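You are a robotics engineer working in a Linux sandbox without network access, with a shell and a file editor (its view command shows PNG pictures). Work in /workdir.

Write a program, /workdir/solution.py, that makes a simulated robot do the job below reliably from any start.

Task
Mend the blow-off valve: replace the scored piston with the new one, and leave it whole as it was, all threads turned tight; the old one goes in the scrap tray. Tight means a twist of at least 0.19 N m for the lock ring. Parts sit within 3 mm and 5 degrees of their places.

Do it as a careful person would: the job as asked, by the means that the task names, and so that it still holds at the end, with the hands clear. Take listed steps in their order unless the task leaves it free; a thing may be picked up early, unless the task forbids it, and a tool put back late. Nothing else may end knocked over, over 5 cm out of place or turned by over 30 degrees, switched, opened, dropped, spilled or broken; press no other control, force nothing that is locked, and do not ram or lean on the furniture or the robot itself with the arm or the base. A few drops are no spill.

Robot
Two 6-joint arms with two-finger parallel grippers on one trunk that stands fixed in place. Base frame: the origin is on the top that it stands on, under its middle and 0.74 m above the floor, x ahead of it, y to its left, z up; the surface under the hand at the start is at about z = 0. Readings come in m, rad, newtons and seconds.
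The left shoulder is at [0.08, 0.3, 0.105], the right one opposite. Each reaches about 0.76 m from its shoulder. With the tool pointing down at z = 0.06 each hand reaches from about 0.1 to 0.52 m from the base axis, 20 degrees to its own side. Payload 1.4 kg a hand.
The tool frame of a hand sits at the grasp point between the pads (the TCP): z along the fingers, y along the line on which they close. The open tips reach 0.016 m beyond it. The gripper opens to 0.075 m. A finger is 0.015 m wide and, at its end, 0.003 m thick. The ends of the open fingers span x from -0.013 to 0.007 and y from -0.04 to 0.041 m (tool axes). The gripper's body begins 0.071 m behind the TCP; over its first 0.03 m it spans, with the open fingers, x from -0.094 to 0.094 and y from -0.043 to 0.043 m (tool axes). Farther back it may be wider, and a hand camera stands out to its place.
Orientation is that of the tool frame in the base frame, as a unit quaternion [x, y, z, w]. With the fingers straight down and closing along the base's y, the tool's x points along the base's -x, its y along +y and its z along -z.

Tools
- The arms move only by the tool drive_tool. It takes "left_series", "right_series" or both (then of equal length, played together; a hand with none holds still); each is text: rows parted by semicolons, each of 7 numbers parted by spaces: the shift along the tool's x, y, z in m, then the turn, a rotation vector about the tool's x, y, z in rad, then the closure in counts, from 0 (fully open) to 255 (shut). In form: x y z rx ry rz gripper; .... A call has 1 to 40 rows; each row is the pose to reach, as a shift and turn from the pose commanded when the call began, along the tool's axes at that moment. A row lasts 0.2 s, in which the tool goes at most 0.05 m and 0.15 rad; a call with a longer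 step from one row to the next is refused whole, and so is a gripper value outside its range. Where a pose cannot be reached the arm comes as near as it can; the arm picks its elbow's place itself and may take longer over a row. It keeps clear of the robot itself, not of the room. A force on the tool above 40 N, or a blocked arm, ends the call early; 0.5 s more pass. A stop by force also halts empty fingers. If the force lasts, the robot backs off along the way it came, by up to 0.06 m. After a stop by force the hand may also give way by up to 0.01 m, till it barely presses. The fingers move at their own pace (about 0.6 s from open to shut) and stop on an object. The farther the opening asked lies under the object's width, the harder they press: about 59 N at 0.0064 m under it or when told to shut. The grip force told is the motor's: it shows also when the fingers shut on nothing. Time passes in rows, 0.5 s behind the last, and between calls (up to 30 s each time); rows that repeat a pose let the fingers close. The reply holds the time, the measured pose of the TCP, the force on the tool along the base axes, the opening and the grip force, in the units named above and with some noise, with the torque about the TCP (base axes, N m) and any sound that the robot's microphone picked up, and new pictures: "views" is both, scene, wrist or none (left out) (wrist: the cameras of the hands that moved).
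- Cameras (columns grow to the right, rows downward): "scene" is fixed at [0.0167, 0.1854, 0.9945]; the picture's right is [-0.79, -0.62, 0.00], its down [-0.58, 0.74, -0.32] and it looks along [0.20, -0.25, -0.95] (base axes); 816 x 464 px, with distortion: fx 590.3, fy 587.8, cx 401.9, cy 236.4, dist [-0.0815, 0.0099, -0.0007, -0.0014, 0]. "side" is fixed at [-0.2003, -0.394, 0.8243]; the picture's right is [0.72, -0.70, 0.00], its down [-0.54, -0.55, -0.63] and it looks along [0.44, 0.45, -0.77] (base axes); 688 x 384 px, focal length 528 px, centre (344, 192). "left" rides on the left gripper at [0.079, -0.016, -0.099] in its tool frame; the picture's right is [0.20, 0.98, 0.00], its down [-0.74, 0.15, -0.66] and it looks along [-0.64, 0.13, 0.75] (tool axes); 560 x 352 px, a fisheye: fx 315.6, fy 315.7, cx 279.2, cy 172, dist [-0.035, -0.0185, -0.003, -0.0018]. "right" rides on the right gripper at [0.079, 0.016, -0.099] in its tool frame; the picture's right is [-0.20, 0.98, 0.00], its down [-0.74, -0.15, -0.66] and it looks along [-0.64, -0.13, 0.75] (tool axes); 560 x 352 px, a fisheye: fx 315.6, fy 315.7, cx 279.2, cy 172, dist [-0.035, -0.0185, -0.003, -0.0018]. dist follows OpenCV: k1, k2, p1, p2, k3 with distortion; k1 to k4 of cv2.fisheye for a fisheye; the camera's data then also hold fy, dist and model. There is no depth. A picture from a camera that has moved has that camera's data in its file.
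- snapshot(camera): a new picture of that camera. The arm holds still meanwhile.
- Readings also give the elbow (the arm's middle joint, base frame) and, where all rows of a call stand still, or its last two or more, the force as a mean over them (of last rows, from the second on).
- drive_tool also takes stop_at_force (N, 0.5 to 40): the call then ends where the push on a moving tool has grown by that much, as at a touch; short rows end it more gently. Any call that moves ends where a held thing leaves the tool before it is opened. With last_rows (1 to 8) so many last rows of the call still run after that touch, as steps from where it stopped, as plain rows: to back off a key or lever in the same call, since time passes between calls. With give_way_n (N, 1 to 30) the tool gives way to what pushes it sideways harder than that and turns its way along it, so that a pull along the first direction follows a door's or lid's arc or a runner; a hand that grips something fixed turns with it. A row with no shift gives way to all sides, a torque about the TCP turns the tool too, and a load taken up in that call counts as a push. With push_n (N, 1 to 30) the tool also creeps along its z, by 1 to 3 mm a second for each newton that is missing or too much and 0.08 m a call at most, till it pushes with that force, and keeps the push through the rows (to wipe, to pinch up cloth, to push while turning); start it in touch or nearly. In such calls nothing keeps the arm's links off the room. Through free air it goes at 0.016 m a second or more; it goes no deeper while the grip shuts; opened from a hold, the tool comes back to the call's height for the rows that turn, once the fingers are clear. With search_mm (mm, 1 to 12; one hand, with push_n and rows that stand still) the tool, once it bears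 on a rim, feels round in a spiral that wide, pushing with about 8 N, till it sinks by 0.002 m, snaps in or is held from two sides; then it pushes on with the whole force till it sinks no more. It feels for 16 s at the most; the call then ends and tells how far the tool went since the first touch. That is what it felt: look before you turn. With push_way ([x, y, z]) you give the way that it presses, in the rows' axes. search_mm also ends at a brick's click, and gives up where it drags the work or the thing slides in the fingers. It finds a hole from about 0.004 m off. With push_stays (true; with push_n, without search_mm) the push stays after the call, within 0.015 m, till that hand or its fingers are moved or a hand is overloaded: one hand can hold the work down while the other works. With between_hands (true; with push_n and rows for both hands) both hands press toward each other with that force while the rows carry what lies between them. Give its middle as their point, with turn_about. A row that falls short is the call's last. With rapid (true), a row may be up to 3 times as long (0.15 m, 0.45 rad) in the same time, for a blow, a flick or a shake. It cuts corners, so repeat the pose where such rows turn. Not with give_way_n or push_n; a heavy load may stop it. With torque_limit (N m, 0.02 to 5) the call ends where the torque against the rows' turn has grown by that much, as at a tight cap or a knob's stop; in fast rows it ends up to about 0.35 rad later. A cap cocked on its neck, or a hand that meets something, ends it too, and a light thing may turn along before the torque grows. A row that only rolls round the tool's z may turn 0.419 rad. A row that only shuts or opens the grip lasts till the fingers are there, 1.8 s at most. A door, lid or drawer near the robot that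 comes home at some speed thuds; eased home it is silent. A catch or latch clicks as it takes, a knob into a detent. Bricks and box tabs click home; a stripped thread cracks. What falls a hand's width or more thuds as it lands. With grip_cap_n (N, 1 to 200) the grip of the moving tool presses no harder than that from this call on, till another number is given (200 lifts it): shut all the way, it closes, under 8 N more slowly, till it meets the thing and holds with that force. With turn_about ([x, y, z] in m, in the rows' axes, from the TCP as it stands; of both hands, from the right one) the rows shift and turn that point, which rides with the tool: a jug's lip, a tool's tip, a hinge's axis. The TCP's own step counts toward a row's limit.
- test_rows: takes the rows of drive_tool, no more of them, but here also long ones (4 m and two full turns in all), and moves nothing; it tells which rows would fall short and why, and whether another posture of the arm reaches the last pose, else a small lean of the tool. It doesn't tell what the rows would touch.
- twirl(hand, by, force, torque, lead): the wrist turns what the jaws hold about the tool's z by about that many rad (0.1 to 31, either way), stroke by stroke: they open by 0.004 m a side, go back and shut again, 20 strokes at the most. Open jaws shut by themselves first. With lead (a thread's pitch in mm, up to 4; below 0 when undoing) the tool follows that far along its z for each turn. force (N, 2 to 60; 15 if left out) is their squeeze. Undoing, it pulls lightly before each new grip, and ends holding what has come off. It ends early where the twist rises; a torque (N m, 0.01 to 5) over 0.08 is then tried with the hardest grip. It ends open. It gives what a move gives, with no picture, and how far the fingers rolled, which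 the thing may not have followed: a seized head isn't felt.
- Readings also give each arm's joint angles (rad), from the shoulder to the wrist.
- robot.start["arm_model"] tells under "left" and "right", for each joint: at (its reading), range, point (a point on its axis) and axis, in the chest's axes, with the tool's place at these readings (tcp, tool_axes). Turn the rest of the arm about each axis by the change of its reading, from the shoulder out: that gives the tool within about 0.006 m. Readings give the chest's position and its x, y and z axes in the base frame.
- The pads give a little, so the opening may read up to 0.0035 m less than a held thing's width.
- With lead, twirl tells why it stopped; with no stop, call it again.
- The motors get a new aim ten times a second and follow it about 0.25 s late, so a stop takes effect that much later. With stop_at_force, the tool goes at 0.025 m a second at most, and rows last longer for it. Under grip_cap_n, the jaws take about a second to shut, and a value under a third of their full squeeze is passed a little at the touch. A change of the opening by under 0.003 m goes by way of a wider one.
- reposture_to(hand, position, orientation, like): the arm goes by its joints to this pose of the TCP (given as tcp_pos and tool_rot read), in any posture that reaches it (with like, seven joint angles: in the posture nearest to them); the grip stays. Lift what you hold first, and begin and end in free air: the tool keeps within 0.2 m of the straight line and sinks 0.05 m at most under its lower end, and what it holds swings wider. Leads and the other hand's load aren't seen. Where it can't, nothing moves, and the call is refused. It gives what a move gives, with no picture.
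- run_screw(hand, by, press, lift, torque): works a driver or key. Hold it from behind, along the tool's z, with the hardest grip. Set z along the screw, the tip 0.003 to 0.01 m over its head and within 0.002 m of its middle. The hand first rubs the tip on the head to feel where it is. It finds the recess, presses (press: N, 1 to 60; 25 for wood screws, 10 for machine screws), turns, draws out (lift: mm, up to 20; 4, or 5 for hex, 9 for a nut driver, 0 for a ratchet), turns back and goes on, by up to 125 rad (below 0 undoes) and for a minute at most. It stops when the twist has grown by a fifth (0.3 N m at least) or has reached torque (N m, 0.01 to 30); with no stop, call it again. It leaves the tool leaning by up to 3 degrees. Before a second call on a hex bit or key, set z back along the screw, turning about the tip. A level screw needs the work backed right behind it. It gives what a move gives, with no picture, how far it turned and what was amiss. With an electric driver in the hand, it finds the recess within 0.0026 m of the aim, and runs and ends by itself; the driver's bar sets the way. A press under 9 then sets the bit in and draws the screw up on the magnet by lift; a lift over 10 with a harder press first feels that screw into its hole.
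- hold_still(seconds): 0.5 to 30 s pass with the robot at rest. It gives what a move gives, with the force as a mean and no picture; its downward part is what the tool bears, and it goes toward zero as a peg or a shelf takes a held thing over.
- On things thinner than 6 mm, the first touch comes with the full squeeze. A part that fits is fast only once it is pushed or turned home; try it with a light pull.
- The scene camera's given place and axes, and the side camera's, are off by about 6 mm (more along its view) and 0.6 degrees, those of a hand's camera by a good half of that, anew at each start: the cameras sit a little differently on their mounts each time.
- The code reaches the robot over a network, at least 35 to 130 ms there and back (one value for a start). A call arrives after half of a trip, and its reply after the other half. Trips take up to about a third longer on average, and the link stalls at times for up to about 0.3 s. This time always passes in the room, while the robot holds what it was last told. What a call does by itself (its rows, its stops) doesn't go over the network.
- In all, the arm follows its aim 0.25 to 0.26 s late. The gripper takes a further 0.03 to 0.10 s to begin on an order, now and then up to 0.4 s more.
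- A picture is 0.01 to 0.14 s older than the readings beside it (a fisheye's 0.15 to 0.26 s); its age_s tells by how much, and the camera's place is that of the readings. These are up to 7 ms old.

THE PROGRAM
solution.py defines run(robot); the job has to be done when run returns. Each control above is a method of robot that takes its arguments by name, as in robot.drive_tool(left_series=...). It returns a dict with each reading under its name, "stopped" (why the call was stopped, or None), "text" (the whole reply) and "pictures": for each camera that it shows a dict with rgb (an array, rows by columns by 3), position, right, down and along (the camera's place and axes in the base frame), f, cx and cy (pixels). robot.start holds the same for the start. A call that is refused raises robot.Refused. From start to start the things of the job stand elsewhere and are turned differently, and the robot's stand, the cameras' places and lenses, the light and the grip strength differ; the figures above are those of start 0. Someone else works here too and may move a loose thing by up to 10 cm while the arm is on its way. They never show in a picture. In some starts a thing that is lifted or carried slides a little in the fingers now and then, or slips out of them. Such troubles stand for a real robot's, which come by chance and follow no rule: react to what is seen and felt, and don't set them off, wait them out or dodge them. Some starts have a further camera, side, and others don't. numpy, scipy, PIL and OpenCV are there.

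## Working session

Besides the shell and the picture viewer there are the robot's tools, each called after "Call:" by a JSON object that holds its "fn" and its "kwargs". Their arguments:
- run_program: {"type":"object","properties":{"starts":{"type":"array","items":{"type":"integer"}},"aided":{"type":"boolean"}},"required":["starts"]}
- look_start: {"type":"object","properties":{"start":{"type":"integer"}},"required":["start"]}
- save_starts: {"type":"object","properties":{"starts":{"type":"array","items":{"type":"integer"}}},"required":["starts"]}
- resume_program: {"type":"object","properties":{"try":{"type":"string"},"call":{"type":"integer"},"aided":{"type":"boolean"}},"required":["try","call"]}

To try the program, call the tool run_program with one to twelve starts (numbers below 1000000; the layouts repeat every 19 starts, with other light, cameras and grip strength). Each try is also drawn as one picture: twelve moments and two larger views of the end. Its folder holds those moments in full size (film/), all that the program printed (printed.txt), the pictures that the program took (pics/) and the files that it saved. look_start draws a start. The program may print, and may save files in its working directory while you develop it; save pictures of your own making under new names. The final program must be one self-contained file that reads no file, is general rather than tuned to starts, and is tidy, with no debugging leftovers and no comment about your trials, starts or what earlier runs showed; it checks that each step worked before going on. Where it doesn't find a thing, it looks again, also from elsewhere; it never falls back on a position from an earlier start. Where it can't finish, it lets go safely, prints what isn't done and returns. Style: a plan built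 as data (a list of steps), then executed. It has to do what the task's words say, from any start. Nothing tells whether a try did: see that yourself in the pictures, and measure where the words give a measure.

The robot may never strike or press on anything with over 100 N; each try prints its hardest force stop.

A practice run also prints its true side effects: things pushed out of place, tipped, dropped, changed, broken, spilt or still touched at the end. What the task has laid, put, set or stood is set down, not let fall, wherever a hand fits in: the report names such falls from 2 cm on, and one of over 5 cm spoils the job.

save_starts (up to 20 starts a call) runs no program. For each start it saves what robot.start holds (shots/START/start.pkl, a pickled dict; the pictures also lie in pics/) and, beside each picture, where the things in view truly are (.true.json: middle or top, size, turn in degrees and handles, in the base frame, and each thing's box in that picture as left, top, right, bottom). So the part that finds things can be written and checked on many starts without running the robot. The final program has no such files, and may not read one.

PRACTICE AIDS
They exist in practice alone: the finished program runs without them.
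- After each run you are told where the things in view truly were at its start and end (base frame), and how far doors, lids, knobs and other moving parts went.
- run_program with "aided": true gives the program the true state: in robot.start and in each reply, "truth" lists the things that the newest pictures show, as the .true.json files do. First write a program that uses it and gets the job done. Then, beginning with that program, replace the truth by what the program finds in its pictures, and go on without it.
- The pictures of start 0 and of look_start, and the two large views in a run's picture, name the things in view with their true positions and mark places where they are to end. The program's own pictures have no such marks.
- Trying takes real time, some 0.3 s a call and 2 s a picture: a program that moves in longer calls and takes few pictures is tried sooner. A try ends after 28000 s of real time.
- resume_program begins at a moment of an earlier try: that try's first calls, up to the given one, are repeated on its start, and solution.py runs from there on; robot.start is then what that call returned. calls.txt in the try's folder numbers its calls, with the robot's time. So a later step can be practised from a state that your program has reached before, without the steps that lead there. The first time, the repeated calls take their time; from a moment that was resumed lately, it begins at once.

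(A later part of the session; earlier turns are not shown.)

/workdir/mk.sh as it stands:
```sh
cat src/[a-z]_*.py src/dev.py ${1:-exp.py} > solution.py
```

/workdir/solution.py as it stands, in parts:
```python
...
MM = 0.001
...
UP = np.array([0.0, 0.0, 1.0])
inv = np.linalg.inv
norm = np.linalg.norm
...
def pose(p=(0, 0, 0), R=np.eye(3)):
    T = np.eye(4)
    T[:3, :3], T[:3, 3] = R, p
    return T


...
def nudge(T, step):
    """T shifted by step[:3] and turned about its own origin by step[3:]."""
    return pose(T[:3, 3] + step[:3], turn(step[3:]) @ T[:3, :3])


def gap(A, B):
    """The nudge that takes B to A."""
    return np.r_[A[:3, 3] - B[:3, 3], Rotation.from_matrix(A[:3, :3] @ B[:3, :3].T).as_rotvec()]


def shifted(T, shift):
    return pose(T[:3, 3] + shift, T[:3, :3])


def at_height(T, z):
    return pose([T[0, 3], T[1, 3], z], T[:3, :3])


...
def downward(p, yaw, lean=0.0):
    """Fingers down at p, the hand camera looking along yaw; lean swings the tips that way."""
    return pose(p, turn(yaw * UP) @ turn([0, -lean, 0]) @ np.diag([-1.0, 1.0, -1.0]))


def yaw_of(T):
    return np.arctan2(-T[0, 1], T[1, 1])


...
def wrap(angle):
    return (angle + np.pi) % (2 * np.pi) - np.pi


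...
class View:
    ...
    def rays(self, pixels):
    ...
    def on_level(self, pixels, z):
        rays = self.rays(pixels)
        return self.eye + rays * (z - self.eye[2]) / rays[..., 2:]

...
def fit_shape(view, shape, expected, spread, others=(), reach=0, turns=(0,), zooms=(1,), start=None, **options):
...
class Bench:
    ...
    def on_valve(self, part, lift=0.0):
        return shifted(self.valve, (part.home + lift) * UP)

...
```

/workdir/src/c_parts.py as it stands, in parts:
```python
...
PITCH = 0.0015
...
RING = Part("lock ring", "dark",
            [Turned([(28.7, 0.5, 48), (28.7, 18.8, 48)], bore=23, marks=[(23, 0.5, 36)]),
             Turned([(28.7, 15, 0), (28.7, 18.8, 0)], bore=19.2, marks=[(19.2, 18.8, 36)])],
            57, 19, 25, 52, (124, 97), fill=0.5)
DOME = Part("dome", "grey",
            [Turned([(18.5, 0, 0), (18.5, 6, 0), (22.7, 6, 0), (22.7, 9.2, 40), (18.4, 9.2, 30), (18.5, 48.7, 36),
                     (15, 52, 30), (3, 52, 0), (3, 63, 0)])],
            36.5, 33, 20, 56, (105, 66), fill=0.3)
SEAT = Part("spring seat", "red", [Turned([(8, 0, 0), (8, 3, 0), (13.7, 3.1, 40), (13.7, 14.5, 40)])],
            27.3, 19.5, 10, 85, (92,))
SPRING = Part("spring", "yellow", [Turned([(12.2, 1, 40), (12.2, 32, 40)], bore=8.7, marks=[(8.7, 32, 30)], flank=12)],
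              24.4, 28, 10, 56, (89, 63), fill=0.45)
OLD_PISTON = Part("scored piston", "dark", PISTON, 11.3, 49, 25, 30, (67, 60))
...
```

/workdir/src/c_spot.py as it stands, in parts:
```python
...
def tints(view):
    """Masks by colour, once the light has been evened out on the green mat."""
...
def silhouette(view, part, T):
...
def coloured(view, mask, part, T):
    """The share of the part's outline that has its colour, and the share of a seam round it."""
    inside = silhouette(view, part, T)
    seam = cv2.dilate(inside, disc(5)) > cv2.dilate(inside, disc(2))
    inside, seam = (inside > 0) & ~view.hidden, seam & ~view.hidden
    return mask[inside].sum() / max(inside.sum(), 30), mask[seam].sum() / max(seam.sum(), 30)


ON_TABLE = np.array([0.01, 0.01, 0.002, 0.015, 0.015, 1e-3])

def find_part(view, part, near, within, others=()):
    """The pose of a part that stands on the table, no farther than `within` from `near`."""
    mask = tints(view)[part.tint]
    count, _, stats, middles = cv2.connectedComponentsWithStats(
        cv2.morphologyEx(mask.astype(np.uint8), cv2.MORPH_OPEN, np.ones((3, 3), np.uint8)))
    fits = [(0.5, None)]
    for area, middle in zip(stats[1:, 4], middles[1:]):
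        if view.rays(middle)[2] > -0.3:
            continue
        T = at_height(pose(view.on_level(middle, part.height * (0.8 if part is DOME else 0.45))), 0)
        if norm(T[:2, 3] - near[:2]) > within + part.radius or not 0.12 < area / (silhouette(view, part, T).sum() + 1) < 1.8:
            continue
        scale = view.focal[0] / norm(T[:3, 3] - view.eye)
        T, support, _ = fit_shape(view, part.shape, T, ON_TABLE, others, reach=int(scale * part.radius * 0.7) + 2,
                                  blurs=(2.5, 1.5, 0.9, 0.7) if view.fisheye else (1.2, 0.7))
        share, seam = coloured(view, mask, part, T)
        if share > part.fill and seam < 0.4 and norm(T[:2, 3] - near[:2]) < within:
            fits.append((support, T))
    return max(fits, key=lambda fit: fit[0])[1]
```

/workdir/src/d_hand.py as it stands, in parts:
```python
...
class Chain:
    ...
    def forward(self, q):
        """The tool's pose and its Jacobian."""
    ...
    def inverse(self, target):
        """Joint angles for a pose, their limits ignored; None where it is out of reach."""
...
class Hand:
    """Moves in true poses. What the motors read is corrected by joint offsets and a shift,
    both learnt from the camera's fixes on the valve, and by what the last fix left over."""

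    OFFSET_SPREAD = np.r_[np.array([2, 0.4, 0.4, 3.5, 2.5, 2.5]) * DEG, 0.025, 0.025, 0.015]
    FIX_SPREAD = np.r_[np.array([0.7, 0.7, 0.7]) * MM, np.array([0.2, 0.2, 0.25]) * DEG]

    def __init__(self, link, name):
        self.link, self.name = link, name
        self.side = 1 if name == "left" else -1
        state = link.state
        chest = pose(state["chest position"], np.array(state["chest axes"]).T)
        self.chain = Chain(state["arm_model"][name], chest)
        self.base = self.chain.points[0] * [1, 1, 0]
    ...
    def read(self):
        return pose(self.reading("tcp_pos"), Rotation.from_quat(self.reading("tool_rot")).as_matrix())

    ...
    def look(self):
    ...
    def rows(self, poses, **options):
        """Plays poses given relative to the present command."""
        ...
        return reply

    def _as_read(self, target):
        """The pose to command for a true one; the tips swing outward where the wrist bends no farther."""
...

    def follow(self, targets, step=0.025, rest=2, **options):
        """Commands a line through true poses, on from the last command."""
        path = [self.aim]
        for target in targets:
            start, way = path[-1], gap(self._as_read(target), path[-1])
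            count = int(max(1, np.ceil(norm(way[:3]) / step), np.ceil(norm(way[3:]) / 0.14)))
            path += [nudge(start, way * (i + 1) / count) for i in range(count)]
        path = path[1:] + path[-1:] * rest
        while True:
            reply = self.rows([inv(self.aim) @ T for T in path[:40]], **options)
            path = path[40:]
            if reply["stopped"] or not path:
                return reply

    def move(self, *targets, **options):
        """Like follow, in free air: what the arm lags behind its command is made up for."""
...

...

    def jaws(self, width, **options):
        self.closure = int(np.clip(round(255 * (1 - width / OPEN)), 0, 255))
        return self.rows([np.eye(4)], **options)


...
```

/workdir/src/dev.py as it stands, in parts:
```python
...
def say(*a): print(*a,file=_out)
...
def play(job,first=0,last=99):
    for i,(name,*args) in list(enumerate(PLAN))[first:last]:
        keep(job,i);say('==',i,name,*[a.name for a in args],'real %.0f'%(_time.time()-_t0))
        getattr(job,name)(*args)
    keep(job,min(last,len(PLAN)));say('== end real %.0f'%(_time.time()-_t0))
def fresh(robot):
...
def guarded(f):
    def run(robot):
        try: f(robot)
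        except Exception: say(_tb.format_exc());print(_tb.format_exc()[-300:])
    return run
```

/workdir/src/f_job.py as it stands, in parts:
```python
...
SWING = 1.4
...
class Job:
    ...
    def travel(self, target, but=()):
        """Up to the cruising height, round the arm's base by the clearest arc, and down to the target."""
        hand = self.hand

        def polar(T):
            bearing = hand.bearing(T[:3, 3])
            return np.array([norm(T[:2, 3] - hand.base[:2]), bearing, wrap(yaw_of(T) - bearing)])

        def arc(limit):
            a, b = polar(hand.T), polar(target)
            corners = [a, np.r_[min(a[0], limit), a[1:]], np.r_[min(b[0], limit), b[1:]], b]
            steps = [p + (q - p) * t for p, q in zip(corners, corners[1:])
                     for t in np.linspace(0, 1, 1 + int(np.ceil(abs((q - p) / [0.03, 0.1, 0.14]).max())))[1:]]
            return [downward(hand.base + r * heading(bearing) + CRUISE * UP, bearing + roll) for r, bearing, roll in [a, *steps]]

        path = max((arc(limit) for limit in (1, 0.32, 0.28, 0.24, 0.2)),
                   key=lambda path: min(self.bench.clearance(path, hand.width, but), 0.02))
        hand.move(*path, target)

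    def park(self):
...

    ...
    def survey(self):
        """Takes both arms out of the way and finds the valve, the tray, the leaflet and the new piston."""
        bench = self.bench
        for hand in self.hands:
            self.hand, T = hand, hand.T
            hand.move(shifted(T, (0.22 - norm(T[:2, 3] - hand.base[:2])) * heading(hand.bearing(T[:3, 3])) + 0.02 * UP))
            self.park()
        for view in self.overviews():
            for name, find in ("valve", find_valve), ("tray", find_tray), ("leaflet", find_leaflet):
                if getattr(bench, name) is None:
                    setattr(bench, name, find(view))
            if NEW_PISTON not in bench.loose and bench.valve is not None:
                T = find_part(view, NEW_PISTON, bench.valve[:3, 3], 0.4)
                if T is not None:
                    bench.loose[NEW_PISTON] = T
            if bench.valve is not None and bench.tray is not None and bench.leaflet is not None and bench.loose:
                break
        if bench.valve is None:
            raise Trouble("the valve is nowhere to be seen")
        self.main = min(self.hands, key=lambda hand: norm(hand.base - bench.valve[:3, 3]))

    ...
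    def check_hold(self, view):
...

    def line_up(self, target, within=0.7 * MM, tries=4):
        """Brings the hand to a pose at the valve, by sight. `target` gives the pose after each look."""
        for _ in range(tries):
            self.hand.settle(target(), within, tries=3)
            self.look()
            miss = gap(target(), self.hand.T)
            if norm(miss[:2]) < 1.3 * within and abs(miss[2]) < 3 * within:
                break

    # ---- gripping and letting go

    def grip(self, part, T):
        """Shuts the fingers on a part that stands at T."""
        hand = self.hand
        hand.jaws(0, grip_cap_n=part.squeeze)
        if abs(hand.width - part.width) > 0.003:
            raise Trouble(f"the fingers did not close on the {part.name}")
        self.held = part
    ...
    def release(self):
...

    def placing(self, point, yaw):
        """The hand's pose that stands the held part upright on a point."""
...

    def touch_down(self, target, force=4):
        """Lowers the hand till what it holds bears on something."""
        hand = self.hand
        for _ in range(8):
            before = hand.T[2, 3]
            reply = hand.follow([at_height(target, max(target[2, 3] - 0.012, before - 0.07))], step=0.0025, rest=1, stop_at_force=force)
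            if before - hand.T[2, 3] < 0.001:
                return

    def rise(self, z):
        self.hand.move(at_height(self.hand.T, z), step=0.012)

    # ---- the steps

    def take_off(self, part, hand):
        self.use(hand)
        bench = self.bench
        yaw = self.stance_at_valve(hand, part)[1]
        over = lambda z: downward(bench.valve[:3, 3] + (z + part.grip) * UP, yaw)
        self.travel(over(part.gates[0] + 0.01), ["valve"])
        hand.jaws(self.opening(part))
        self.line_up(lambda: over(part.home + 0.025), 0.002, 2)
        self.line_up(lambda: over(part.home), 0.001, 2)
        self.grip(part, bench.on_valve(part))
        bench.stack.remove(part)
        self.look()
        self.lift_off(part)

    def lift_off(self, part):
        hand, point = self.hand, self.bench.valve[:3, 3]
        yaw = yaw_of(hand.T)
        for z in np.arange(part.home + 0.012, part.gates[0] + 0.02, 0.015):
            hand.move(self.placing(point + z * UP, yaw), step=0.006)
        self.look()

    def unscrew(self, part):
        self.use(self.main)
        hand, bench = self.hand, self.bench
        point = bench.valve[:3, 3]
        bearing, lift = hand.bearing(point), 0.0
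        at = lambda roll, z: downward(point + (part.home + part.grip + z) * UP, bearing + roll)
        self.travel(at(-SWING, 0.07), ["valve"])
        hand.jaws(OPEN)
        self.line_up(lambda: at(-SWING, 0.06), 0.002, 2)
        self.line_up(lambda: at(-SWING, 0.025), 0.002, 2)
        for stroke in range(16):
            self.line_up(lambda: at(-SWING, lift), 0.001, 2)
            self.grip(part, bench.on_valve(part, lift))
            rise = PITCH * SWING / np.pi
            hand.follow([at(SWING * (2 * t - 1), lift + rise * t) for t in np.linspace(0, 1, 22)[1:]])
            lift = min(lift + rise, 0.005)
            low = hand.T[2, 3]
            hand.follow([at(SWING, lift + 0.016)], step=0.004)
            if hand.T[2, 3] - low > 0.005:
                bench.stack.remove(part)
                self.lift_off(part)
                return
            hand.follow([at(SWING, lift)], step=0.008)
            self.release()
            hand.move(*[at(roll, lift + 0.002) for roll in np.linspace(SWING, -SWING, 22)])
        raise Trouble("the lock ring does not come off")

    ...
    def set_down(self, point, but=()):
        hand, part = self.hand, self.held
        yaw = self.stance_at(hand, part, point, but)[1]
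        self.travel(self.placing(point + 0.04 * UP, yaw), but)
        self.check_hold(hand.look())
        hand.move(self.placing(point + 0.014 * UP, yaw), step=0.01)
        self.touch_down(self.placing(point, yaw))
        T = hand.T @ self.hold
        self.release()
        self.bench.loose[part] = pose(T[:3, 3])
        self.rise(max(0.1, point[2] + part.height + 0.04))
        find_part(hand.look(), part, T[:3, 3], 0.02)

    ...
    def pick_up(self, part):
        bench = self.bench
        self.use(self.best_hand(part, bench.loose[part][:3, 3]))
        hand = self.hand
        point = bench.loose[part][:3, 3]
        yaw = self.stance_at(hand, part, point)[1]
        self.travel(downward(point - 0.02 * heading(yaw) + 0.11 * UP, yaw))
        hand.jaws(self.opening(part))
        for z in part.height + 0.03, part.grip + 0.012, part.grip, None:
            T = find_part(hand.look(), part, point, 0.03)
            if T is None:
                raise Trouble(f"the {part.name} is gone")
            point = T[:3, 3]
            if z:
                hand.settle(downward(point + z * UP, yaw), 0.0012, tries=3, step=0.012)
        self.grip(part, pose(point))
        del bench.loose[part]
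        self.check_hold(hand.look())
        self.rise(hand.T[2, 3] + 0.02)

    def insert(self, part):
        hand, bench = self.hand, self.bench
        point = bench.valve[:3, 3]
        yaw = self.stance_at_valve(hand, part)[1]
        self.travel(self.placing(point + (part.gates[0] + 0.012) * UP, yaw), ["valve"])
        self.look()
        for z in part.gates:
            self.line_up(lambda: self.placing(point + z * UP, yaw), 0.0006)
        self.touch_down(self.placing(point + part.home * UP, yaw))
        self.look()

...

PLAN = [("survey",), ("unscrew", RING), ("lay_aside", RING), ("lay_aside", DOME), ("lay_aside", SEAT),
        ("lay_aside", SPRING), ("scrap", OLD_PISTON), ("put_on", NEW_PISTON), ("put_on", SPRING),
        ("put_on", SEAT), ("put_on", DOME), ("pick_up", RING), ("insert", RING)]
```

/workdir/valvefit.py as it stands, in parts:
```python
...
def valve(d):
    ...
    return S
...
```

```bash
cd /workdir && python3 - <<'EOF'
p='src/d_hand.py';s=open(p).read()
a=s.index('    def follow(');b=s.index('    def jaws(')
s=s[:a]+'''    def follow(self, targets, step=0.025, jiggle=False, **options):
        """Commands a line through true poses, on from the last command. A jiggle at its end
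        shakes the joints out of their friction, so that they land where they are told."""
        path = [self.aim]
        for target in targets:
            start, way = path[-1], gap(self._as_read(target), path[-1])
            count = int(max(1, np.ceil(norm(way[:3]) / step), np.ceil(norm(way[3:]) / 0.14)))
            path += [nudge(start, way * (i + 1) / count) for i in range(count)]
        end = path[-1]
        if jiggle:
            q = self.chain.inverse(end)
            path += [self.chain.forward(q + swing * self.JIGGLE)[0] for swing in (16, -12, 8, -4)]
        path = path[1:] + [end]
        while True:
            reply = self.rows([inv(self.aim) @ T for T in path[:40]], **options)
            path = path[40:]
            if reply["stopped"] or not path:
                return reply

    def settle(self, *targets, within=1.5 * MM, **options):
        """Lands on the last target, in free air. What the arm sags under its command is made up for."""
        for _ in range(3):
            self.follow(targets, jiggle=True, **options)
            targets, miss = targets[-1:], gap(targets[-1], self.T)
            lag = gap(self.read(), self.aim)
            self.aim = nudge(self.aim, 0.8 * lag * min(1, 0.005 / (norm(lag[:3]) + 1e-9)))
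            if norm(miss[:2]) < within and abs(miss[2]) < 1.5 * within:
                return True
        return False

'''+s[b:]
s=s.replace('''    FIX_SPREAD =''','''    JIGGLE = np.array([1, 1, -1, 1, 1, -1]) * 0.001
    FIX_SPREAD =''')
open(p,'w').write(s)

p='src/c_spot.py';s=open(p).read()
a=s.index('def find_part(')
s=s[:a]+'''def find_part(view, part, near, within, others=()):
    """The pose of a part that stands on the table, no farther than `within` from `near`."""
    mask = tints(view)[part.tint]
    count, _, stats, middles = cv2.connectedComponentsWithStats(
        cv2.morphologyEx(mask.astype(np.uint8), cv2.MORPH_OPEN, np.ones((3, 3), np.uint8)))
    guesses = [pose(near)]
    for area, middle in zip(stats[1:, 4], middles[1:]):
        if view.rays(middle)[2] < -0.3:
            T = at_height(pose(view.on_level(middle, part.height * (0.8 if part is DOME else 0.45))), 0)
            if norm(T[:2, 3] - near[:2]) < within + part.radius and 0.12 < area / (silhouette(view, part, T).sum() + 1) < 1.8:
                guesses.append(T)
    fits = [(0.5, None)]
    for guess in guesses:
        scale = view.focal[0] / norm(guess[:3, 3] - view.eye)
        T, support, _ = fit_shape(view, part.shape, guess, ON_TABLE, others, reach=int(scale * part.radius * 0.7) + 2,
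                                  blurs=(2.5, 1.5, 0.9, 0.7) if view.fisheye else (1.2, 0.7))
        share, seam = coloured(view, mask, part, T)
        if share > part.fill and seam < 0.4 and norm(T[:2, 3] - near[:2]) < within:
            fits.append((support, T))
            if support > 0.62 and guess is guesses[0]:
                break
    return max(fits, key=lambda fit: fit[0])[1]


'''
open(p,'w').write(s)
p='src/c_parts.py';s=open(p).read()
s=s.replace('fill=0.3)','fill=0.2)').replace('27.3, 19.5, 10,','27.3, 19.5, 15,').replace('24.4, 28, 10,','24.4, 28, 15,')
open(p,'w').write(s)

p='src/f_job.py';s=open(p).read()
s=s.replace("        hand.move(*path, target)","        hand.settle(*path, target, within=0.004)")
s=s.replace("            hand.move(shifted(T, (0.22","            hand.follow([shifted(T, (0.22").replace("+ 0.02 * UP))\n            self.park()","+ 0.02 * UP)])\n            self.park()")
a=s.index('    def line_up(');b=s.index('    # ---- gripping')
s=s[:a]+'''    def line_up(self, target, within):
        """Brings the hand to a pose at the valve, by sight. `target` gives the pose after each look."""
        for _ in range(3):
            self.hand.settle(target(), within=1.5 * within, step=0.012)
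            self.look()
            miss = gap(target(), self.hand.T)
            if norm(miss[:2]) < within and abs(miss[2]) < 2 * within:
                break

'''+s[b:]
a=s.index('    def touch_down(');b=s.index('    # ---- the steps')
s=s[:a]+'''    def touch_down(self, target):
        """Lowers the hand to the target, or as far as it takes for what it holds to bear on something.
        The soft arm presses by a few newtons only. Returns how far above the target the hand has stopped."""
        hand, floor = self.hand, target[2, 3] - 0.005
        for _ in range(14):
            z = hand.T[2, 3]
            goal = max(z - 0.011, min(floor, z - 0.005))
            hand.follow([at_height(target, goal)], step=0.004, jiggle=True)
            if hand.T[2, 3] > goal + 0.003 and z - hand.T[2, 3] < (0.001 if hand.T[2, 3] > target[2, 3] + 0.002 else 1):
                break
        return hand.T[2, 3] - target[2, 3]

    def ease(self, target):
        """Takes the push off, so that the hand stays where it is when it lets go."""
        self.hand.follow([at_height(target, self.hand.T[2, 3] - 0.001)])

    def rise(self, z):
        self.hand.follow([at_height(downward(self.hand.T[:3, 3], yaw_of(self.hand.T)), z)], step=0.012)

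'''+s[b:]
s=s.replace("        self.line_up(lambda: over(part.home + 0.025), 0.002, 2)\n        self.line_up(lambda: over(part.home), 0.001, 2)","        self.look()\n        self.line_up(lambda: over(part.home), 0.0012)")
s=s.replace('''        for z in np.arange(part.home + 0.012, part.gates[0] + 0.02, 0.015):
            hand.move(self.placing(point + z * UP, yaw), step=0.006)
''','''        hand.follow([self.placing(point + (part.gates[0] + 0.008) * UP, yaw)], step=0.005)
''')
s=s.replace('''        self.line_up(lambda: at(-SWING, 0.06), 0.002, 2)
        self.line_up(lambda: at(-SWING, 0.025), 0.002, 2)
''','''        self.look()
''').replace("self.line_up(lambda: at(-SWING, lift), 0.001, 2)","self.line_up(lambda: at(-SWING, lift), 0.0012)")
s=s.replace("hand.move(*[at(roll, lift + 0.002) for roll in np.linspace(SWING, -SWING, 22)])","hand.follow([at(roll, lift + 0.002) for roll in np.linspace(SWING, -SWING, 22)])")
s=s.replace('''        self.travel(self.placing(point + 0.04 * UP, yaw), but)
        self.check_hold(hand.look())
        hand.move(self.placing(point + 0.014 * UP, yaw), step=0.01)
        self.touch_down(self.placing(point, yaw))
''','''        self.travel(self.placing(point + 0.04 * UP, yaw), but)
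        self.check_hold(hand.look())
        hand.follow([self.placing(point + 0.006 * UP, yaw)], step=0.008)
        self.touch_down(self.placing(point, yaw))
        self.ease(self.placing(point, yaw))
''')
s=s.replace("for z in part.height + 0.03, part.grip + 0.012, part.grip, None:","for z in part.height + 0.025, part.grip, None:").replace("hand.settle(downward(point + z * UP, yaw), 0.0012, tries=3, step=0.012)","hand.settle(downward(point + z * UP, yaw), step=0.012)")
s=s.replace("yaw), 0.0006)\n        self.touch_down(self.placing(point + part.home * UP, yaw))\n","yaw), 0.0008)\n        seated = self.placing(point + (part.home + 0.005 * (part is RING)) * UP, yaw)\n        self.touch_down(seated)\n        self.ease(seated)\n")
s=s.replace('''

PLAN = [''','''
    def screw_on(self, part):
        hand, bench = self.hand, self.bench
        point = bench.valve[:3, 3]
        bearing, lift = hand.bearing(point), 0.005
        at = lambda roll, z: downward(point + (part.home + part.grip + z) * UP, bearing + roll)
        for stroke in range(14):
            roll, z = wrap(yaw_of(hand.T) - bearing), hand.T[2, 3] - part.home - part.grip
            reply = hand.follow([at(r, z - 0.003) for r in np.linspace(roll, -SWING, 2 + int((roll + SWING) / 0.1))], torque_limit=0.3)
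            self.look()
            if reply["stopped"]:
                return
            self.release()
            if part not in bench.stack:
                bench.stack.append(part)
            lift = max(0, lift - PITCH * (roll + SWING) / 2 / np.pi)
            hand.follow([at(roll, lift + 0.002) for roll in np.linspace(-SWING, SWING, 22)])
            self.line_up(lambda: at(SWING, lift), 0.0012)
            self.grip(part, bench.on_valve(part, lift))


PLAN = [''').replace('("insert", RING)]','("insert", RING), ("screw_on", RING)]')
open(p,'w').write(s)
p='src/dev.py';s=open(p).read()
s=s.replace("say('== end real %.0f'%(_time.time()-_t0))","say('== end real %.0f cpu %.0f'%(_time.time()-_t0,_time.process_time()))").replace("'real %.0f'%(_time.time()-_t0))\n        getattr","'real %.0f cpu %.0f'%(_time.time()-_t0,_time.process_time()))\n        getattr")
s=s.replace("print(_tb.format_exc()[-300:])","print(_tb.format_exc()[-100:])")
open(p,'w').write(s)
EOF
cat > exp.py <<'EOF'
@guarded
def run(robot):
    play(fresh(robot))
EOF
sh mk.sh; python3 -c "
import os;os.chdir('/tmp');exec(open('/workdir/solution.py').read())"
(while sleep 60; do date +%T; free -m | sed -n 2p; uptime; done > /tmp/mon.txt 2>&1 &) 
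```

```text
(no output)
```

Call:
{"fn": "run_program", "kwargs": {"starts": [0,1,3,7,8,9,10,13], "aided": true}}

```text
start 0: the program ran to its end; ended at 535 s after 295 calls; force stops 0; side effects: bv ring is still touched; picture: runs/011_start0/film.png
truly, at the start (base frame, m): new piston middle [0.289, 0.124, 0.027], turned 101.0 degrees; valve dome middle [0.215, -0.02, 0.088], turned -90.0 degrees; lock ring middle [0.215, -0.02, 0.062], turned -90.0 degrees; scrap top [0.2, -0.21, 0.004], turned -90.0 degrees; scrap tray middle [0.2, -0.21, 0.015], turned -90.0 degrees; leaflet middle [0.487, -0.004, 0.133], turned -99.0 degrees; sealed tub middle [0.63, 0.53, 0.025], turned -104.0 degrees; aerosol can middle [0.63, -0.58, 0.098], turned -76.0 degrees
truly, at the end (base frame, m): new piston middle [0.215, -0.02, 0.057], turned 75.0 degrees; piston spring middle [0.216, -0.02, 0.072], turned -90.0 degrees; spring seat middle [0.216, -0.02, 0.093], turned -89.0 degrees; valve dome middle [0.216, -0.02, 0.088], turned -88.0 degrees; lock ring middle [0.215, -0.02, 0.067], turned 144.0 degrees; scored piston middle [0.203, -0.208, 0.031], turned -120.0 degrees; scrap top [0.2, -0.21, 0.004], turned -90.0 degrees; scrap tray middle [0.2, -0.21, 0.015], turned -90.0 degrees; leaflet middle [0.487, -0.004, 0.133], turned -99.0 degrees
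mples, {num}, must be non-negative."
    )
ValueError: Number of samples, -2, must be non-negative.

start 1: the program ran to its end; ended at 655 s after 359 calls; force stops 0; side effects: bv ring is still touched; picture: runs/011_start1/film.png
truly, at the start (base frame, m): new piston middle [0.161, 0.202, 0.027], turned 36.0 degrees; valve dome middle [0.165, 0.08, 0.088], turned -90.0 degrees; lock ring middle [0.165, 0.08, 0.062], turned -90.0 degrees; scrap top [0.15, -0.11, 0.004], turned -90.0 degrees; leaflet middle [0.405, 0.095, 0.133], turned -95.0 degrees; aerosol can middle [0.58, -0.48, 0.098], turned -76.0 degrees; scrap tray middle [0.15, -0.11, 0.015], turned -90.0 degrees; sealed tub middle [0.58, 0.63, 0.025], turned -104.0 degrees
truly, at the end (base frame, m): new piston middle [0.165, 0.08, 0.057], turned -37.0 degrees; valve dome middle [0.165, 0.081, 0.088], turned -90.0 degrees; lock ring middle [0.165, 0.08, 0.062], turned -133.0 degrees; scored piston middle [0.15, -0.108, 0.031], turned -104.0 degrees; scrap top [0.15, -0.11, 0.004], turned -90.0 degrees; scrap tray middle [0.15, -0.11, 0.015], turned -90.0 degrees; leaflet middle [0.405, 0.095, 0.133], turned -95.0 degrees; aerosol can middle [0.58, -0.48, 0.098], turned -76.0 degrees

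start 3: the program ran to its end; ended at 374 s after 177 calls; force stops 0; side effects: none; picture: runs/011_start3/film.png
truly, at the start (base frame, m): new piston middle [0.3, 0.238, 0.027], turned -85.0 degrees; valve dome middle [0.315, 0.03, 0.088], turned -90.0 degrees; lock ring middle [0.315, 0.03, 0.062], turned -90.0 degrees; scrap top [0.3, -0.16, 0.004], turned -90.0 degrees; scrap tray middle [0.3, -0.16, 0.015], turned -90.0 degrees; leaflet middle [0.529, 0.032, 0.133], turned -94.0 degrees; aerosol can middle [0.73, -0.53, 0.098], turned -76.0 degrees; sealed tub middle [0.73, 0.58, 0.025], turned -104.0 degrees
truly, at the end (base frame, m): new piston middle [0.225, 0.211, 0.027], turned -88.0 degrees; piston spring middle [0.158, 0.114, 0.016], turned -104.0 degrees; spring seat middle [0.324, 0.161, 0.008], turned -71.0 degrees; valve dome middle [0.233, 0.16, 0.031], turned -150.0 degrees; lock ring middle [0.173, 0.026, 0.01], turned -153.0 degrees; scored piston middle [0.301, -0.156, 0.031], turned 146.0 degrees; scrap top [0.3, -0.16, 0.004], turned -90.0 degrees; leaflet middle [0.529, 0.032, 0.133], turned -94.0 degrees; scrap tray middle [0.3, -0.16, 0.015], turned -90.0 degrees
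in pick_up
    raise Trouble(f"the {part.name} is gone")
<run_path>.Trouble: the new piston is gone

start 7: the program ran to its end; ended at 686 s after 373 calls; force stops 0; side effects: bv ring is still touched; picture: runs/011_start7/film.png
truly, at the start (base frame, m): new piston middle [0.408, 0.214, 0.027], turned -144.0 degrees; valve dome middle [0.315, 0.13, 0.088], turned -90.0 degrees; lock ring middle [0.315, 0.13, 0.062], turned -90.0 degrees; scrap top [0.3, -0.06, 0.004], turned -90.0 degrees; leaflet middle [0.585, 0.181, 0.133], turned -94.0 degrees; scrap tray middle [0.3, -0.06, 0.015], turned -90.0 degrees; aerosol can middle [0.73, -0.43, 0.098], turned -76.0 degrees
truly, at the end (base frame, m): new piston middle [0.315, 0.13, 0.057], turned -164.0 degrees; valve dome middle [0.315, 0.13, 0.088], turned -11.0 degrees; lock ring middle [0.315, 0.13, 0.062], turned 142.0 degrees; scored piston middle [0.3, -0.059, 0.031], turned -27.0 degrees; scrap top [0.3, -0.06, 0.004], turned -90.0 degrees; scrap tray middle [0.3, -0.06, 0.015], turned -90.0 degrees; leaflet middle [0.585, 0.181, 0.133], turned -94.0 degrees

start 8: the program ran to its end; ended at 546 s after 307 calls; force stops 0; side effects: bv ring is still touched; picture: runs/011_start8/film.png
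truly, at the start (base frame, m): new piston middle [0.363, 0.029, 0.027], turned -30.0 degrees; valve dome middle [0.265, 0.08, 0.088], turned -90.0 degrees; lock ring middle [0.265, 0.08, 0.062], turned -90.0 degrees; scrap top [0.25, -0.11, 0.004], turned -90.0 degrees; leaflet middle [0.532, 0.154, 0.133], turned -83.0 degrees; scrap tray middle [0.25, -0.11, 0.015], turned -90.0 degrees; aerosol can middle [0.68, -0.48, 0.098], turned -76.0 degrees; sealed tub middle [0.68, 0.63, 0.025], turned -104.0 degrees
truly, at the end (base frame, m): new piston middle [0.265, 0.08, 0.057], turned -36.0 degrees; valve dome middle [0.265, 0.081, 0.088], turned -90.0 degrees; lock ring middle [0.265, 0.08, 0.064], turned -83.0 degrees; scored piston middle [0.249, -0.106, 0.031], turned -21.0 degrees; scrap top [0.25, -0.11, 0.004], turned -90.0 degrees; scrap tray middle [0.25, -0.11, 0.015], turned -90.0 degrees; leaflet middle [0.532, 0.154, 0.133], turned -83.0 degrees

start 9: the program ran to its end; ended at 731 s after 387 calls; force stops 0; side effects: bv ring is still touched; picture: runs/011_start9/film.png
truly, at the start (base frame, m): new piston middle [0.328, 0.117, 0.027], turned -143.0 degrees; valve dome middle [0.315, -0.07, 0.088], turned -90.0 degrees; lock ring middle [0.315, -0.07, 0.062], turned -90.0 degrees; scrap top [0.3, -0.26, 0.004], turned -90.0 degrees; scrap tray middle [0.3, -0.26, 0.015], turned -90.0 degrees; leaflet middle [0.541, -0.071, 0.133], turned -86.0 degrees; sealed tub middle [0.73, 0.48, 0.025], turned -104.0 degrees
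truly, at the end (base frame, m): new piston middle [0.315, -0.07, 0.057], turned 90.0 degrees; piston spring middle [0.316, -0.07, 0.072], turned -37.0 degrees; spring seat middle [0.315, -0.07, 0.093], turned -89.0 degrees; valve dome middle [0.315, -0.07, 0.088], turned -56.0 degrees; lock ring middle [0.315, -0.07, 0.062], turned -15.0 degrees; scored piston middle [0.302, -0.255, 0.031], turned -120.0 degrees; scrap top [0.3, -0.26, 0.004], turned -90.0 degrees; leaflet middle [0.541, -0.071, 0.133], turned -86.0 degrees; scrap tray middle [0.3, -0.26, 0.015], turned -90.0 degrees

start 10: the program ran to its end; ended at 319 s after 164 calls; force stops 0; side effects: none; picture: runs/011_start10/film.png
truly, at the start (base frame, m): new piston middle [0.14, 0.243, 0.027], turned 153.0 degrees; valve dome middle [0.315, 0.08, 0.088], turned -90.0 degrees; lock ring middle [0.315, 0.08, 0.062], turned -90.0 degrees; scrap top [0.3, -0.11, 0.004], turned -90.0 degrees; scrap tray middle [0.3, -0.11, 0.015], turned -90.0 degrees; leaflet middle [0.544, 0.092, 0.133], turned -95.0 degrees; aerosol can middle [0.73, -0.48, 0.098], turned -76.0 degrees
truly, at the end (base frame, m): new piston middle [0.14, 0.243, 0.027], turned 153.0 degrees; piston spring middle [0.187, -0.006, 0.016], turned -114.0 degrees; spring seat middle [0.205, 0.171, 0.008], turned -92.0 degrees; valve dome middle [0.308, 0.23, 0.031], turned -65.0 degrees; lock ring middle [0.173, 0.082, 0.01], turned 179.0 degrees; scored piston middle [0.3, -0.105, 0.031], turned 144.0 degrees; scrap top [0.3, -0.11, 0.004], turned -90.0 degrees; scrap tray middle [0.3, -0.11, 0.015], turned -90.0 degrees; leaflet middle [0.544, 0.092, 0.133], turned -95.0 degrees
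t reach {np.round(target[:3, 3], 2)}")
<run_path>.Trouble: the left hand cannot reach [0.1 0.2 0.2]

start 13: the program ran to its end; ended at 615 s after 347 calls; force stops 0; side effects: bv ring is still touched; picture: runs/011_start13/film.png
truly, at the start (base frame, m): new piston middle [0.102, -0.018, 0.027], turned -1.0 degrees; valve dome middle [0.215, 0.08, 0.088], turned -90.0 degrees; lock ring middle [0.215, 0.08, 0.062], turned -90.0 degrees; scrap top [0.2, -0.11, 0.004], turned -90.0 degrees; leaflet middle [0.469, 0.131, 0.133], turned -76.0 degrees; scrap tray middle [0.2, -0.11, 0.015], turned -90.0 degrees; aerosol can middle [0.63, -0.48, 0.098], turned -76.0 degrees
truly, at the end (base frame, m): new piston middle [0.215, 0.08, 0.057], turned 10.0 degrees; valve dome middle [0.215, 0.081, 0.088], turned -89.0 degrees; lock ring middle [0.215, 0.08, 0.062], turned -144.0 degrees; scored piston middle [0.201, -0.106, 0.031], turned -38.0 degrees; scrap top [0.2, -0.11, 0.004], turned -90.0 degrees; scrap tray middle [0.2, -0.11, 0.015], turned -90.0 degrees; leaflet middle [0.469, 0.131, 0.133], turned -76.0 degrees
```

```bash
cd /workdir; pkill -f "sleep 60"; tail -30 /tmp/mon.txt | paste - - - | cut -c1-200; for s in 0 1 3 7 8 9 10 13; do echo "--- $s"; grep "== end\|TEXT\|STOP" runs/011_start$s/out.txt | cut -c1-250; done; sed -n '/^== 12/,$p' runs/011_start1/out.txt | grep -v "fit \|truth\|^--" | cut -c1-200
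```

```text
Mem:            3984         731        2877          13         603        3252	 20:33:40 up  1:47,  0 users,  load average: 0.19, 0.16, 0.11	20:34:40
Mem:            3984         653        2974          13         585        3331	 20:34:40 up  1:48,  0 users,  load average: 0.16, 0.16, 0.11	20:35:40
Mem:            3984         702        2924          13         586        3282	 20:35:40 up  1:49,  0 users,  load average: 0.10, 0.14, 0.10	20:36:40
Mem:            3984         619        3018          13         575        3364	 20:36:40 up  1:50,  0 users,  load average: 0.19, 0.16, 0.11	20:37:40
Mem:            3984         612        3025          13         575        3372	 20:37:40 up  1:51,  0 users,  load average: 0.16, 0.16, 0.11	20:38:40
Mem:            3984         574        3066          13         571        3410	 20:38:40 up  1:52,  0 users,  load average: 0.13, 0.14, 0.10	20:39:40
Mem:            3984         545        3129          13         537        3439	 20:39:40 up  1:53,  0 users,  load average: 0.10, 0.13, 0.10	20:40:40
Mem:            3984         494        3224          13         493        3489	 20:40:40 up  1:54,  0 users,  load average: 0.08, 0.12, 0.09	20:41:40
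Mem:            3984         371        3402          13         438        3613	 20:41:40 up  1:55,  0 users,  load average: 0.03, 0.09, 0.08	20:42:40
Mem:            3984         509        2858          13         845        3474	 20:42:40 up  1:56,  0 users,  load average: 0.26, 0.14, 0.10	Terminated                 sleep 60
--- 0
--- 1
   # 358 drive_tool STOP stopped in row 28 (left hand): the held thing left the tool; the commanded pose is now the measured one
== end real 1305 cpu 36
--- 3
--- 7
   # 372 drive_tool STOP stopped in row 4 (left hand): the torque grew by the amount asked; the commanded pose is now the measured one
== end real 1362 cpu 36
--- 8
   # 306 drive_tool STOP stopped in row 23 (left hand): the torque grew by the amount asked; the commanded pose is now the measured one
== end real 1058 cpu 28
--- 9
   # 386 drive_tool STOP stopped in row 18 (right hand): the held thing left the tool; the commanded pose is now the measured one
== end real 1323 cpu 38
--- 10
--- 13
   # 346 drive_tool STOP stopped in row 23 (left hand): the held thing left the tool; the commanded pose is now the measured one
== end real 1125 cpu 32
== 12 insert lock ring real 943 cpu 28
#282 21 t490 l [ -1.1  -0.5 152.6] tilt [-0.1 -1.1] roll 0 F [-1.4, -0.1, -1.0] Tz 0.0 w 57.1 27.0 part [ -1.2  -0.2 134.8]
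#284 6 t493 l [ -0.   -0.1 143.4] tilt [-0.2 -0.8] roll 0 F [-1.6, 3.8, -3.5] Tz 0.05 w 57.1 27.6 part [ -0.1   0.2 125.5]
#286 6 t495 l [  0.   -0.5 141.9] tilt [-0.2 -0.6] roll -0 F [-1.6, 3.2, -4.3] Tz 0.01 w 57.1 27.1 part [ -0.   -0.1 124.1]
#288 8 t497 l [  0.1  -0.1 113.6] tilt [-0.2 -0.9] roll 0 F [0.3, -1.1, -0.2] Tz 0.01 w 57.1 27.1 part [ 0.   0.2 95.8]
#290 6 t500 l [  0.1   0.1 114.9] tilt [-0.1 -1.2] roll -0 F [-0.9, 1.6, -1.8] Tz -0.01 w 57.1 26.8 part [ 0.   0.4 97.1]
#292 6 t502 l [  0.7  -1.  114.4] tilt [-0.2 -0.8] roll 0 F [-0.3, -0.4, 0.1] Tz -0.02 w 57.1 27.2 part [ 0.5 -0.6 96.7]
#294 8 t504 l [  0.3  -0.7 103.3] tilt [ 0.3 -1.3] roll -0 F [0.0, -1.5, 1.4] Tz -0.01 w 57.1 27.0 part [ 0.3 -0.3 85.6]
#295 8 t506 l [-0.9 -0.6 92.8] tilt [ 0.2 -1.2] roll -0 F [-0.9, 3.3, -2.2] Tz 0.05 w 57.1 27.1 part [-0.9 -0.2 75.1]
#296 8 t508 l [ 0.2 -0.4 82.2] tilt [-0.2 -1.3] roll 0 F [-0.9, -0.8, -1.5] Tz -0.04 w 57.1 26.8 part [ 0.  -0.1 64.4]
#297 8 t511 l [-0.1 -1.8 73.7] tilt [ 0.2 -2. ] roll -0 F [0.0, -0.9, 5.1] Tz 0.09 w 57.0 26.9 part [-0.1 -1.7 56. ]
#298 6 t512 l [-0.3 -1.9 73.8] tilt [ 0.4 -2. ] roll 0 F [2.0, -2.0, 2.5] Tz -0.05 w 57.0 26.8 part [-0.3 -1.8 56.1]
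#299 2 t514 l [-0.  -1.3 74.1] tilt [ 0.2 -2. ] roll -0 F [-0.2, -1.7, -0.5] Tz -0.03 w 57.0 26.8 part [-0.  -1.2 56.3]
kept 300 
== 13 screw_on lock ring real 1015 cpu 30
#301 16 {'torque_limit': 0.3} t519 l [-1.1 -1.8 75.9] tilt [-0.2 -0.4] roll -79 F [4.4, -4.5, 2.2] Tz -0.04 w 57.0 26.7 part [-0.3 -1.7 58.7]
#303 1 t521 l [-1.8  1.7 71.5] tilt [ 0.6 -0.6] roll -80 F [1.2, -1.3, 0.3] Tz 0.01 w 75.0 0.1 part [-1.   1.5 54.4]
#304 23 t526 l [-0.7  0.3 79.7] tilt [ 0.3 -0.1] roll 80 F [1.7, -2.6, 1.0] Tz -0.01 w 75.0 0.0
#305 6 t528 l [-0.5  0.5 76.8] tilt [ 0.2 -0.3] roll 80 F [-1.4, 1.2, -0.9] Tz -0.01 w 75.0 0.0
#307 6 t530 l [ 0.1 -0.6 76.4] tilt [ 0. -0.] roll 80 F [-0.6, 0.6, -1.7] Tz -0.04 w 75.0 0.2
#309 1 {'grip_cap_n': 25} t532 l [-0.4  0.2 76. ] tilt [-0.1 -0.1] roll 80 F [-1.3, 2.7, 0.0] Tz -0.04 w 57.0 21.4
#310 30 {'torque_limit': 0.3} t539 l [-1.  -0.9 76.3] tilt [-0.2 -0.2] roll -79 F [-1.5, -1.3, 4.0] Tz 0.07 w 57.1 21.8 part [-1.4 -1.2 56.9]
#312 1 t540 l [-0.5  1.4 72.5] tilt [0.2 0.5] roll -80 F [0.9, -1.4, 0.7] Tz 0.05 w 75.0 0.1 part [-0.5  1.3 53. ]
#313 23 t546 l [-0.8 -0.4 76.8] tilt [-0.  0.] roll 80 F [-1.9, 2.0, -2.2] Tz -0.08 w 75.0 0.0
#314 6 t548 l [-0.7  0.1 74.2] tilt [-0.  0.] roll 80 F [-2.0, 2.8, -2.1] Tz -0.01 w 75.0 0.0
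#316 6 t550 l [ 0.7 -0.3 75.4] tilt [-0.1 -0. ] roll 80 F [1.0, -4.2, 2.8] Tz 0.08 w 75.0 0.0
#318 1 {'grip_cap_n': 25} t552 l [-0.7  0.2 75.1] tilt [0.  0.2] roll 80 F [-0.7, 0.6, -0.2] Tz 0.03 w 56.9 21.4
#319 30 {'torque_limit': 0.3} t563 l [-1.5 -1.  75. ] tilt [-0.3 -0.4] roll -80 F [0.9, 0.4, 1.1] Tz 0.05 w 56.9 21.5 part [-2.1 -1.5 55.9]
#321 1 t564 l [-1.7  2.  72.6] tilt [-0.2  0.3] roll -80 F [-0.1, -0.8, 0.6] Tz 0.0 w 74.9 0.0 part [-1.7  1.8 53.5]
#322 23 t570 l [-0.1 -0.2 77.2] tilt [ 0.2 -0.1] roll 80 F [0.5, -1.8, 1.2] Tz -0.04 w 74.9 0.1
#323 6 t571 l [-1.   0.4 73.8] tilt [0.  0.3] roll 80 F [-0.7, 2.0, -0.7] Tz 0.0 w 74.9 0.0
#325 1 {'grip_cap_n': 25} t574 l [ 0.9  0.3 75.6] tilt [-0.1 -0.2] roll 80 F [-2.9, 1.6, -0.4] Tz 0.02 w 56.8 21.1
#326 31 {'torque_limit': 0.3} t580 l [-0.3 -0.6 75.7] tilt [-0.5 -0.7] roll -80 F [-0.6, -2.1, 3.2] Tz 0.08 w 56.8 21.1 part [ 0.3 -0.4 55.5]
#328 1 t582 l [-1.7 -0.  73.8] tilt [-0.4 -0.1] roll -80 F [0.8, -0.8, 1.9] Tz 0.04 w 74.6 0.0 part [-1.5 -0.1 53.8]
#329 23 t587 l [-0.4  0.6 76. ] tilt [0.1 0. ] roll 80 F [-2.4, 4.4, -2.5] Tz -0.1 w 74.6 0.1
#330 6 t589 l [-0.2  0.7 73. ] tilt [0.1 0. ] roll 80 F [-0.3, 0.8, -1.0] Tz -0.01 w 74.6 0.1
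#332 1 {'grip_cap_n': 25} t591 l [ 1.7  0.  75. ] tilt [-0.3 -0.3] roll 80 F [0.6, -0.9, 1.2] Tz 0.02 w 56.4 21.2
#333 30 {'torque_limit': 0.3} t598 l [-1.5 -1.7 75.7] tilt [-0.8 -0.3] roll -79 F [-0.2, -1.3, 1.7] Tz 0.09 w 56.4 21.9 part [-0.6 -0.9 55.3]
#335 1 t599 l [-2.   1.  71.3] tilt [0.  0.5] roll -79 F [0.4, 1.4, -0.6] Tz -0.03 w 75.0 0.0 part [-0.6  1.7 51. ]
#336 23 t604 l [ 1.8 -0.7 76. ] tilt [-0.2 -0.2] roll 80 F [0.9, -3.6, 1.6] Tz -0.02 w 75.0 0.0
#337 6 t606 l [ 1.3 -0.1 74.1] tilt [-0.1 -0.2] roll 80 F [1.3, -1.3, 0.9] Tz 0.04 w 75.0 0.0
#339 6 t608 l [ 0.2  0.8 73.3] tilt [ 0.2 -0.2] roll 80 F [0.9, -3.6, 1.6] Tz 0.09 w 75.0 0.0
#341 1 {'grip_cap_n': 25} t611 l [-0.2  0.5 73.3] tilt [-0.1 -0.5] roll 80 F [0.0, -0.8, 0.4] Tz 0.01 w 56.5 20.8
#342 31 {'torque_limit': 0.3} t619 l [-2.  -1.2 73.5] tilt [-0.4 -0.1] roll -79 F [0.8, -2.0, 4.6] Tz 0.09 w 56.5 20.9 part [-2.3 -1.3 54.2]
#344 1 t620 l [-1.5 -1.  72. ] tilt [-0.1 -0.1] roll -79 F [1.2, -2.5, 2.8] Tz 0.07 w 75.0 0.0 part [-1.1 -1.  53.4]
#345 23 t625 l [-0.6 -1.8 74.6] tilt [-0.2  0.3] roll 80 F [-3.6, 1.4, -1.3] Tz -0.06 w 75.0 0.1
#346 6 t627 l [-0.9 -1.1 71.8] tilt [-0.1  0. ] roll 80 F [-0.2, -1.1, 0.1] Tz 0.0 w 75.0 0.1
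#348 6 t629 l [ 0.9 -0.5 72.6] tilt [-0.1  0.1] roll 80 F [0.5, -0.9, 0.2] Tz -0.02 w 75.0 0.0
#350 1 {'grip_cap_n': 25} t632 l [-0.4  0.3 73. ] tilt [-0.2 -0.1] roll 80 F [-0.6, 0.6, 0.9] Tz -0.06 w 56.5 21.2
#351 30 {'torque_limit': 0.3} t638 l [-1.4 -0.7 73.4] tilt [-0.1 -0.5] roll -79 F [-0.3, -1.1, 3.7] Tz 0.03 w 56.5 20.5 part [-1.7 -1.1 53.8]
#353 1 t640 l [-1.4  2.5 69.3] tilt [-0.   0.3] roll -80 F [0.5, -0.6, 1.1] Tz 0.05 w 75.0 0.0 part [-1.4  2.3 49.3]
#354 23 t645 l [-0.7 -0.  74.2] tilt [0.1 0. ] roll 80 F [2.7, -4.1, 1.2] Tz -0.13 w 75.0 0.0
#355 6 t647 l [-0.   0.5 71.2] tilt [0.  0.1] roll 80 F [0.9, -0.5, 2.1] Tz 0.08 w 75.0 0.0
#357 1 {'grip_cap_n': 25} t649 l [ 0.3 -0.  73. ] tilt [-0.2 -0.2] roll 80 F [1.0, -1.3, -0.3] Tz -0.03 w 56.6 21.7
   # 358 drive_tool STOP stopped in row 28 (left hand): the held thing left the tool; the commanded pose is now the measured one
#358 31 {'torque_limit': 0.3} t655 l [-21.7 -27.9  71. ] tilt [-5.4 -6.5] roll -51 F [-1.0, 2.5, -2.5] Tz -0.04 w 13.4 0.0 part [-23.5 -30.   50.9]
kept 359 
== end real 1305 cpu 36
```

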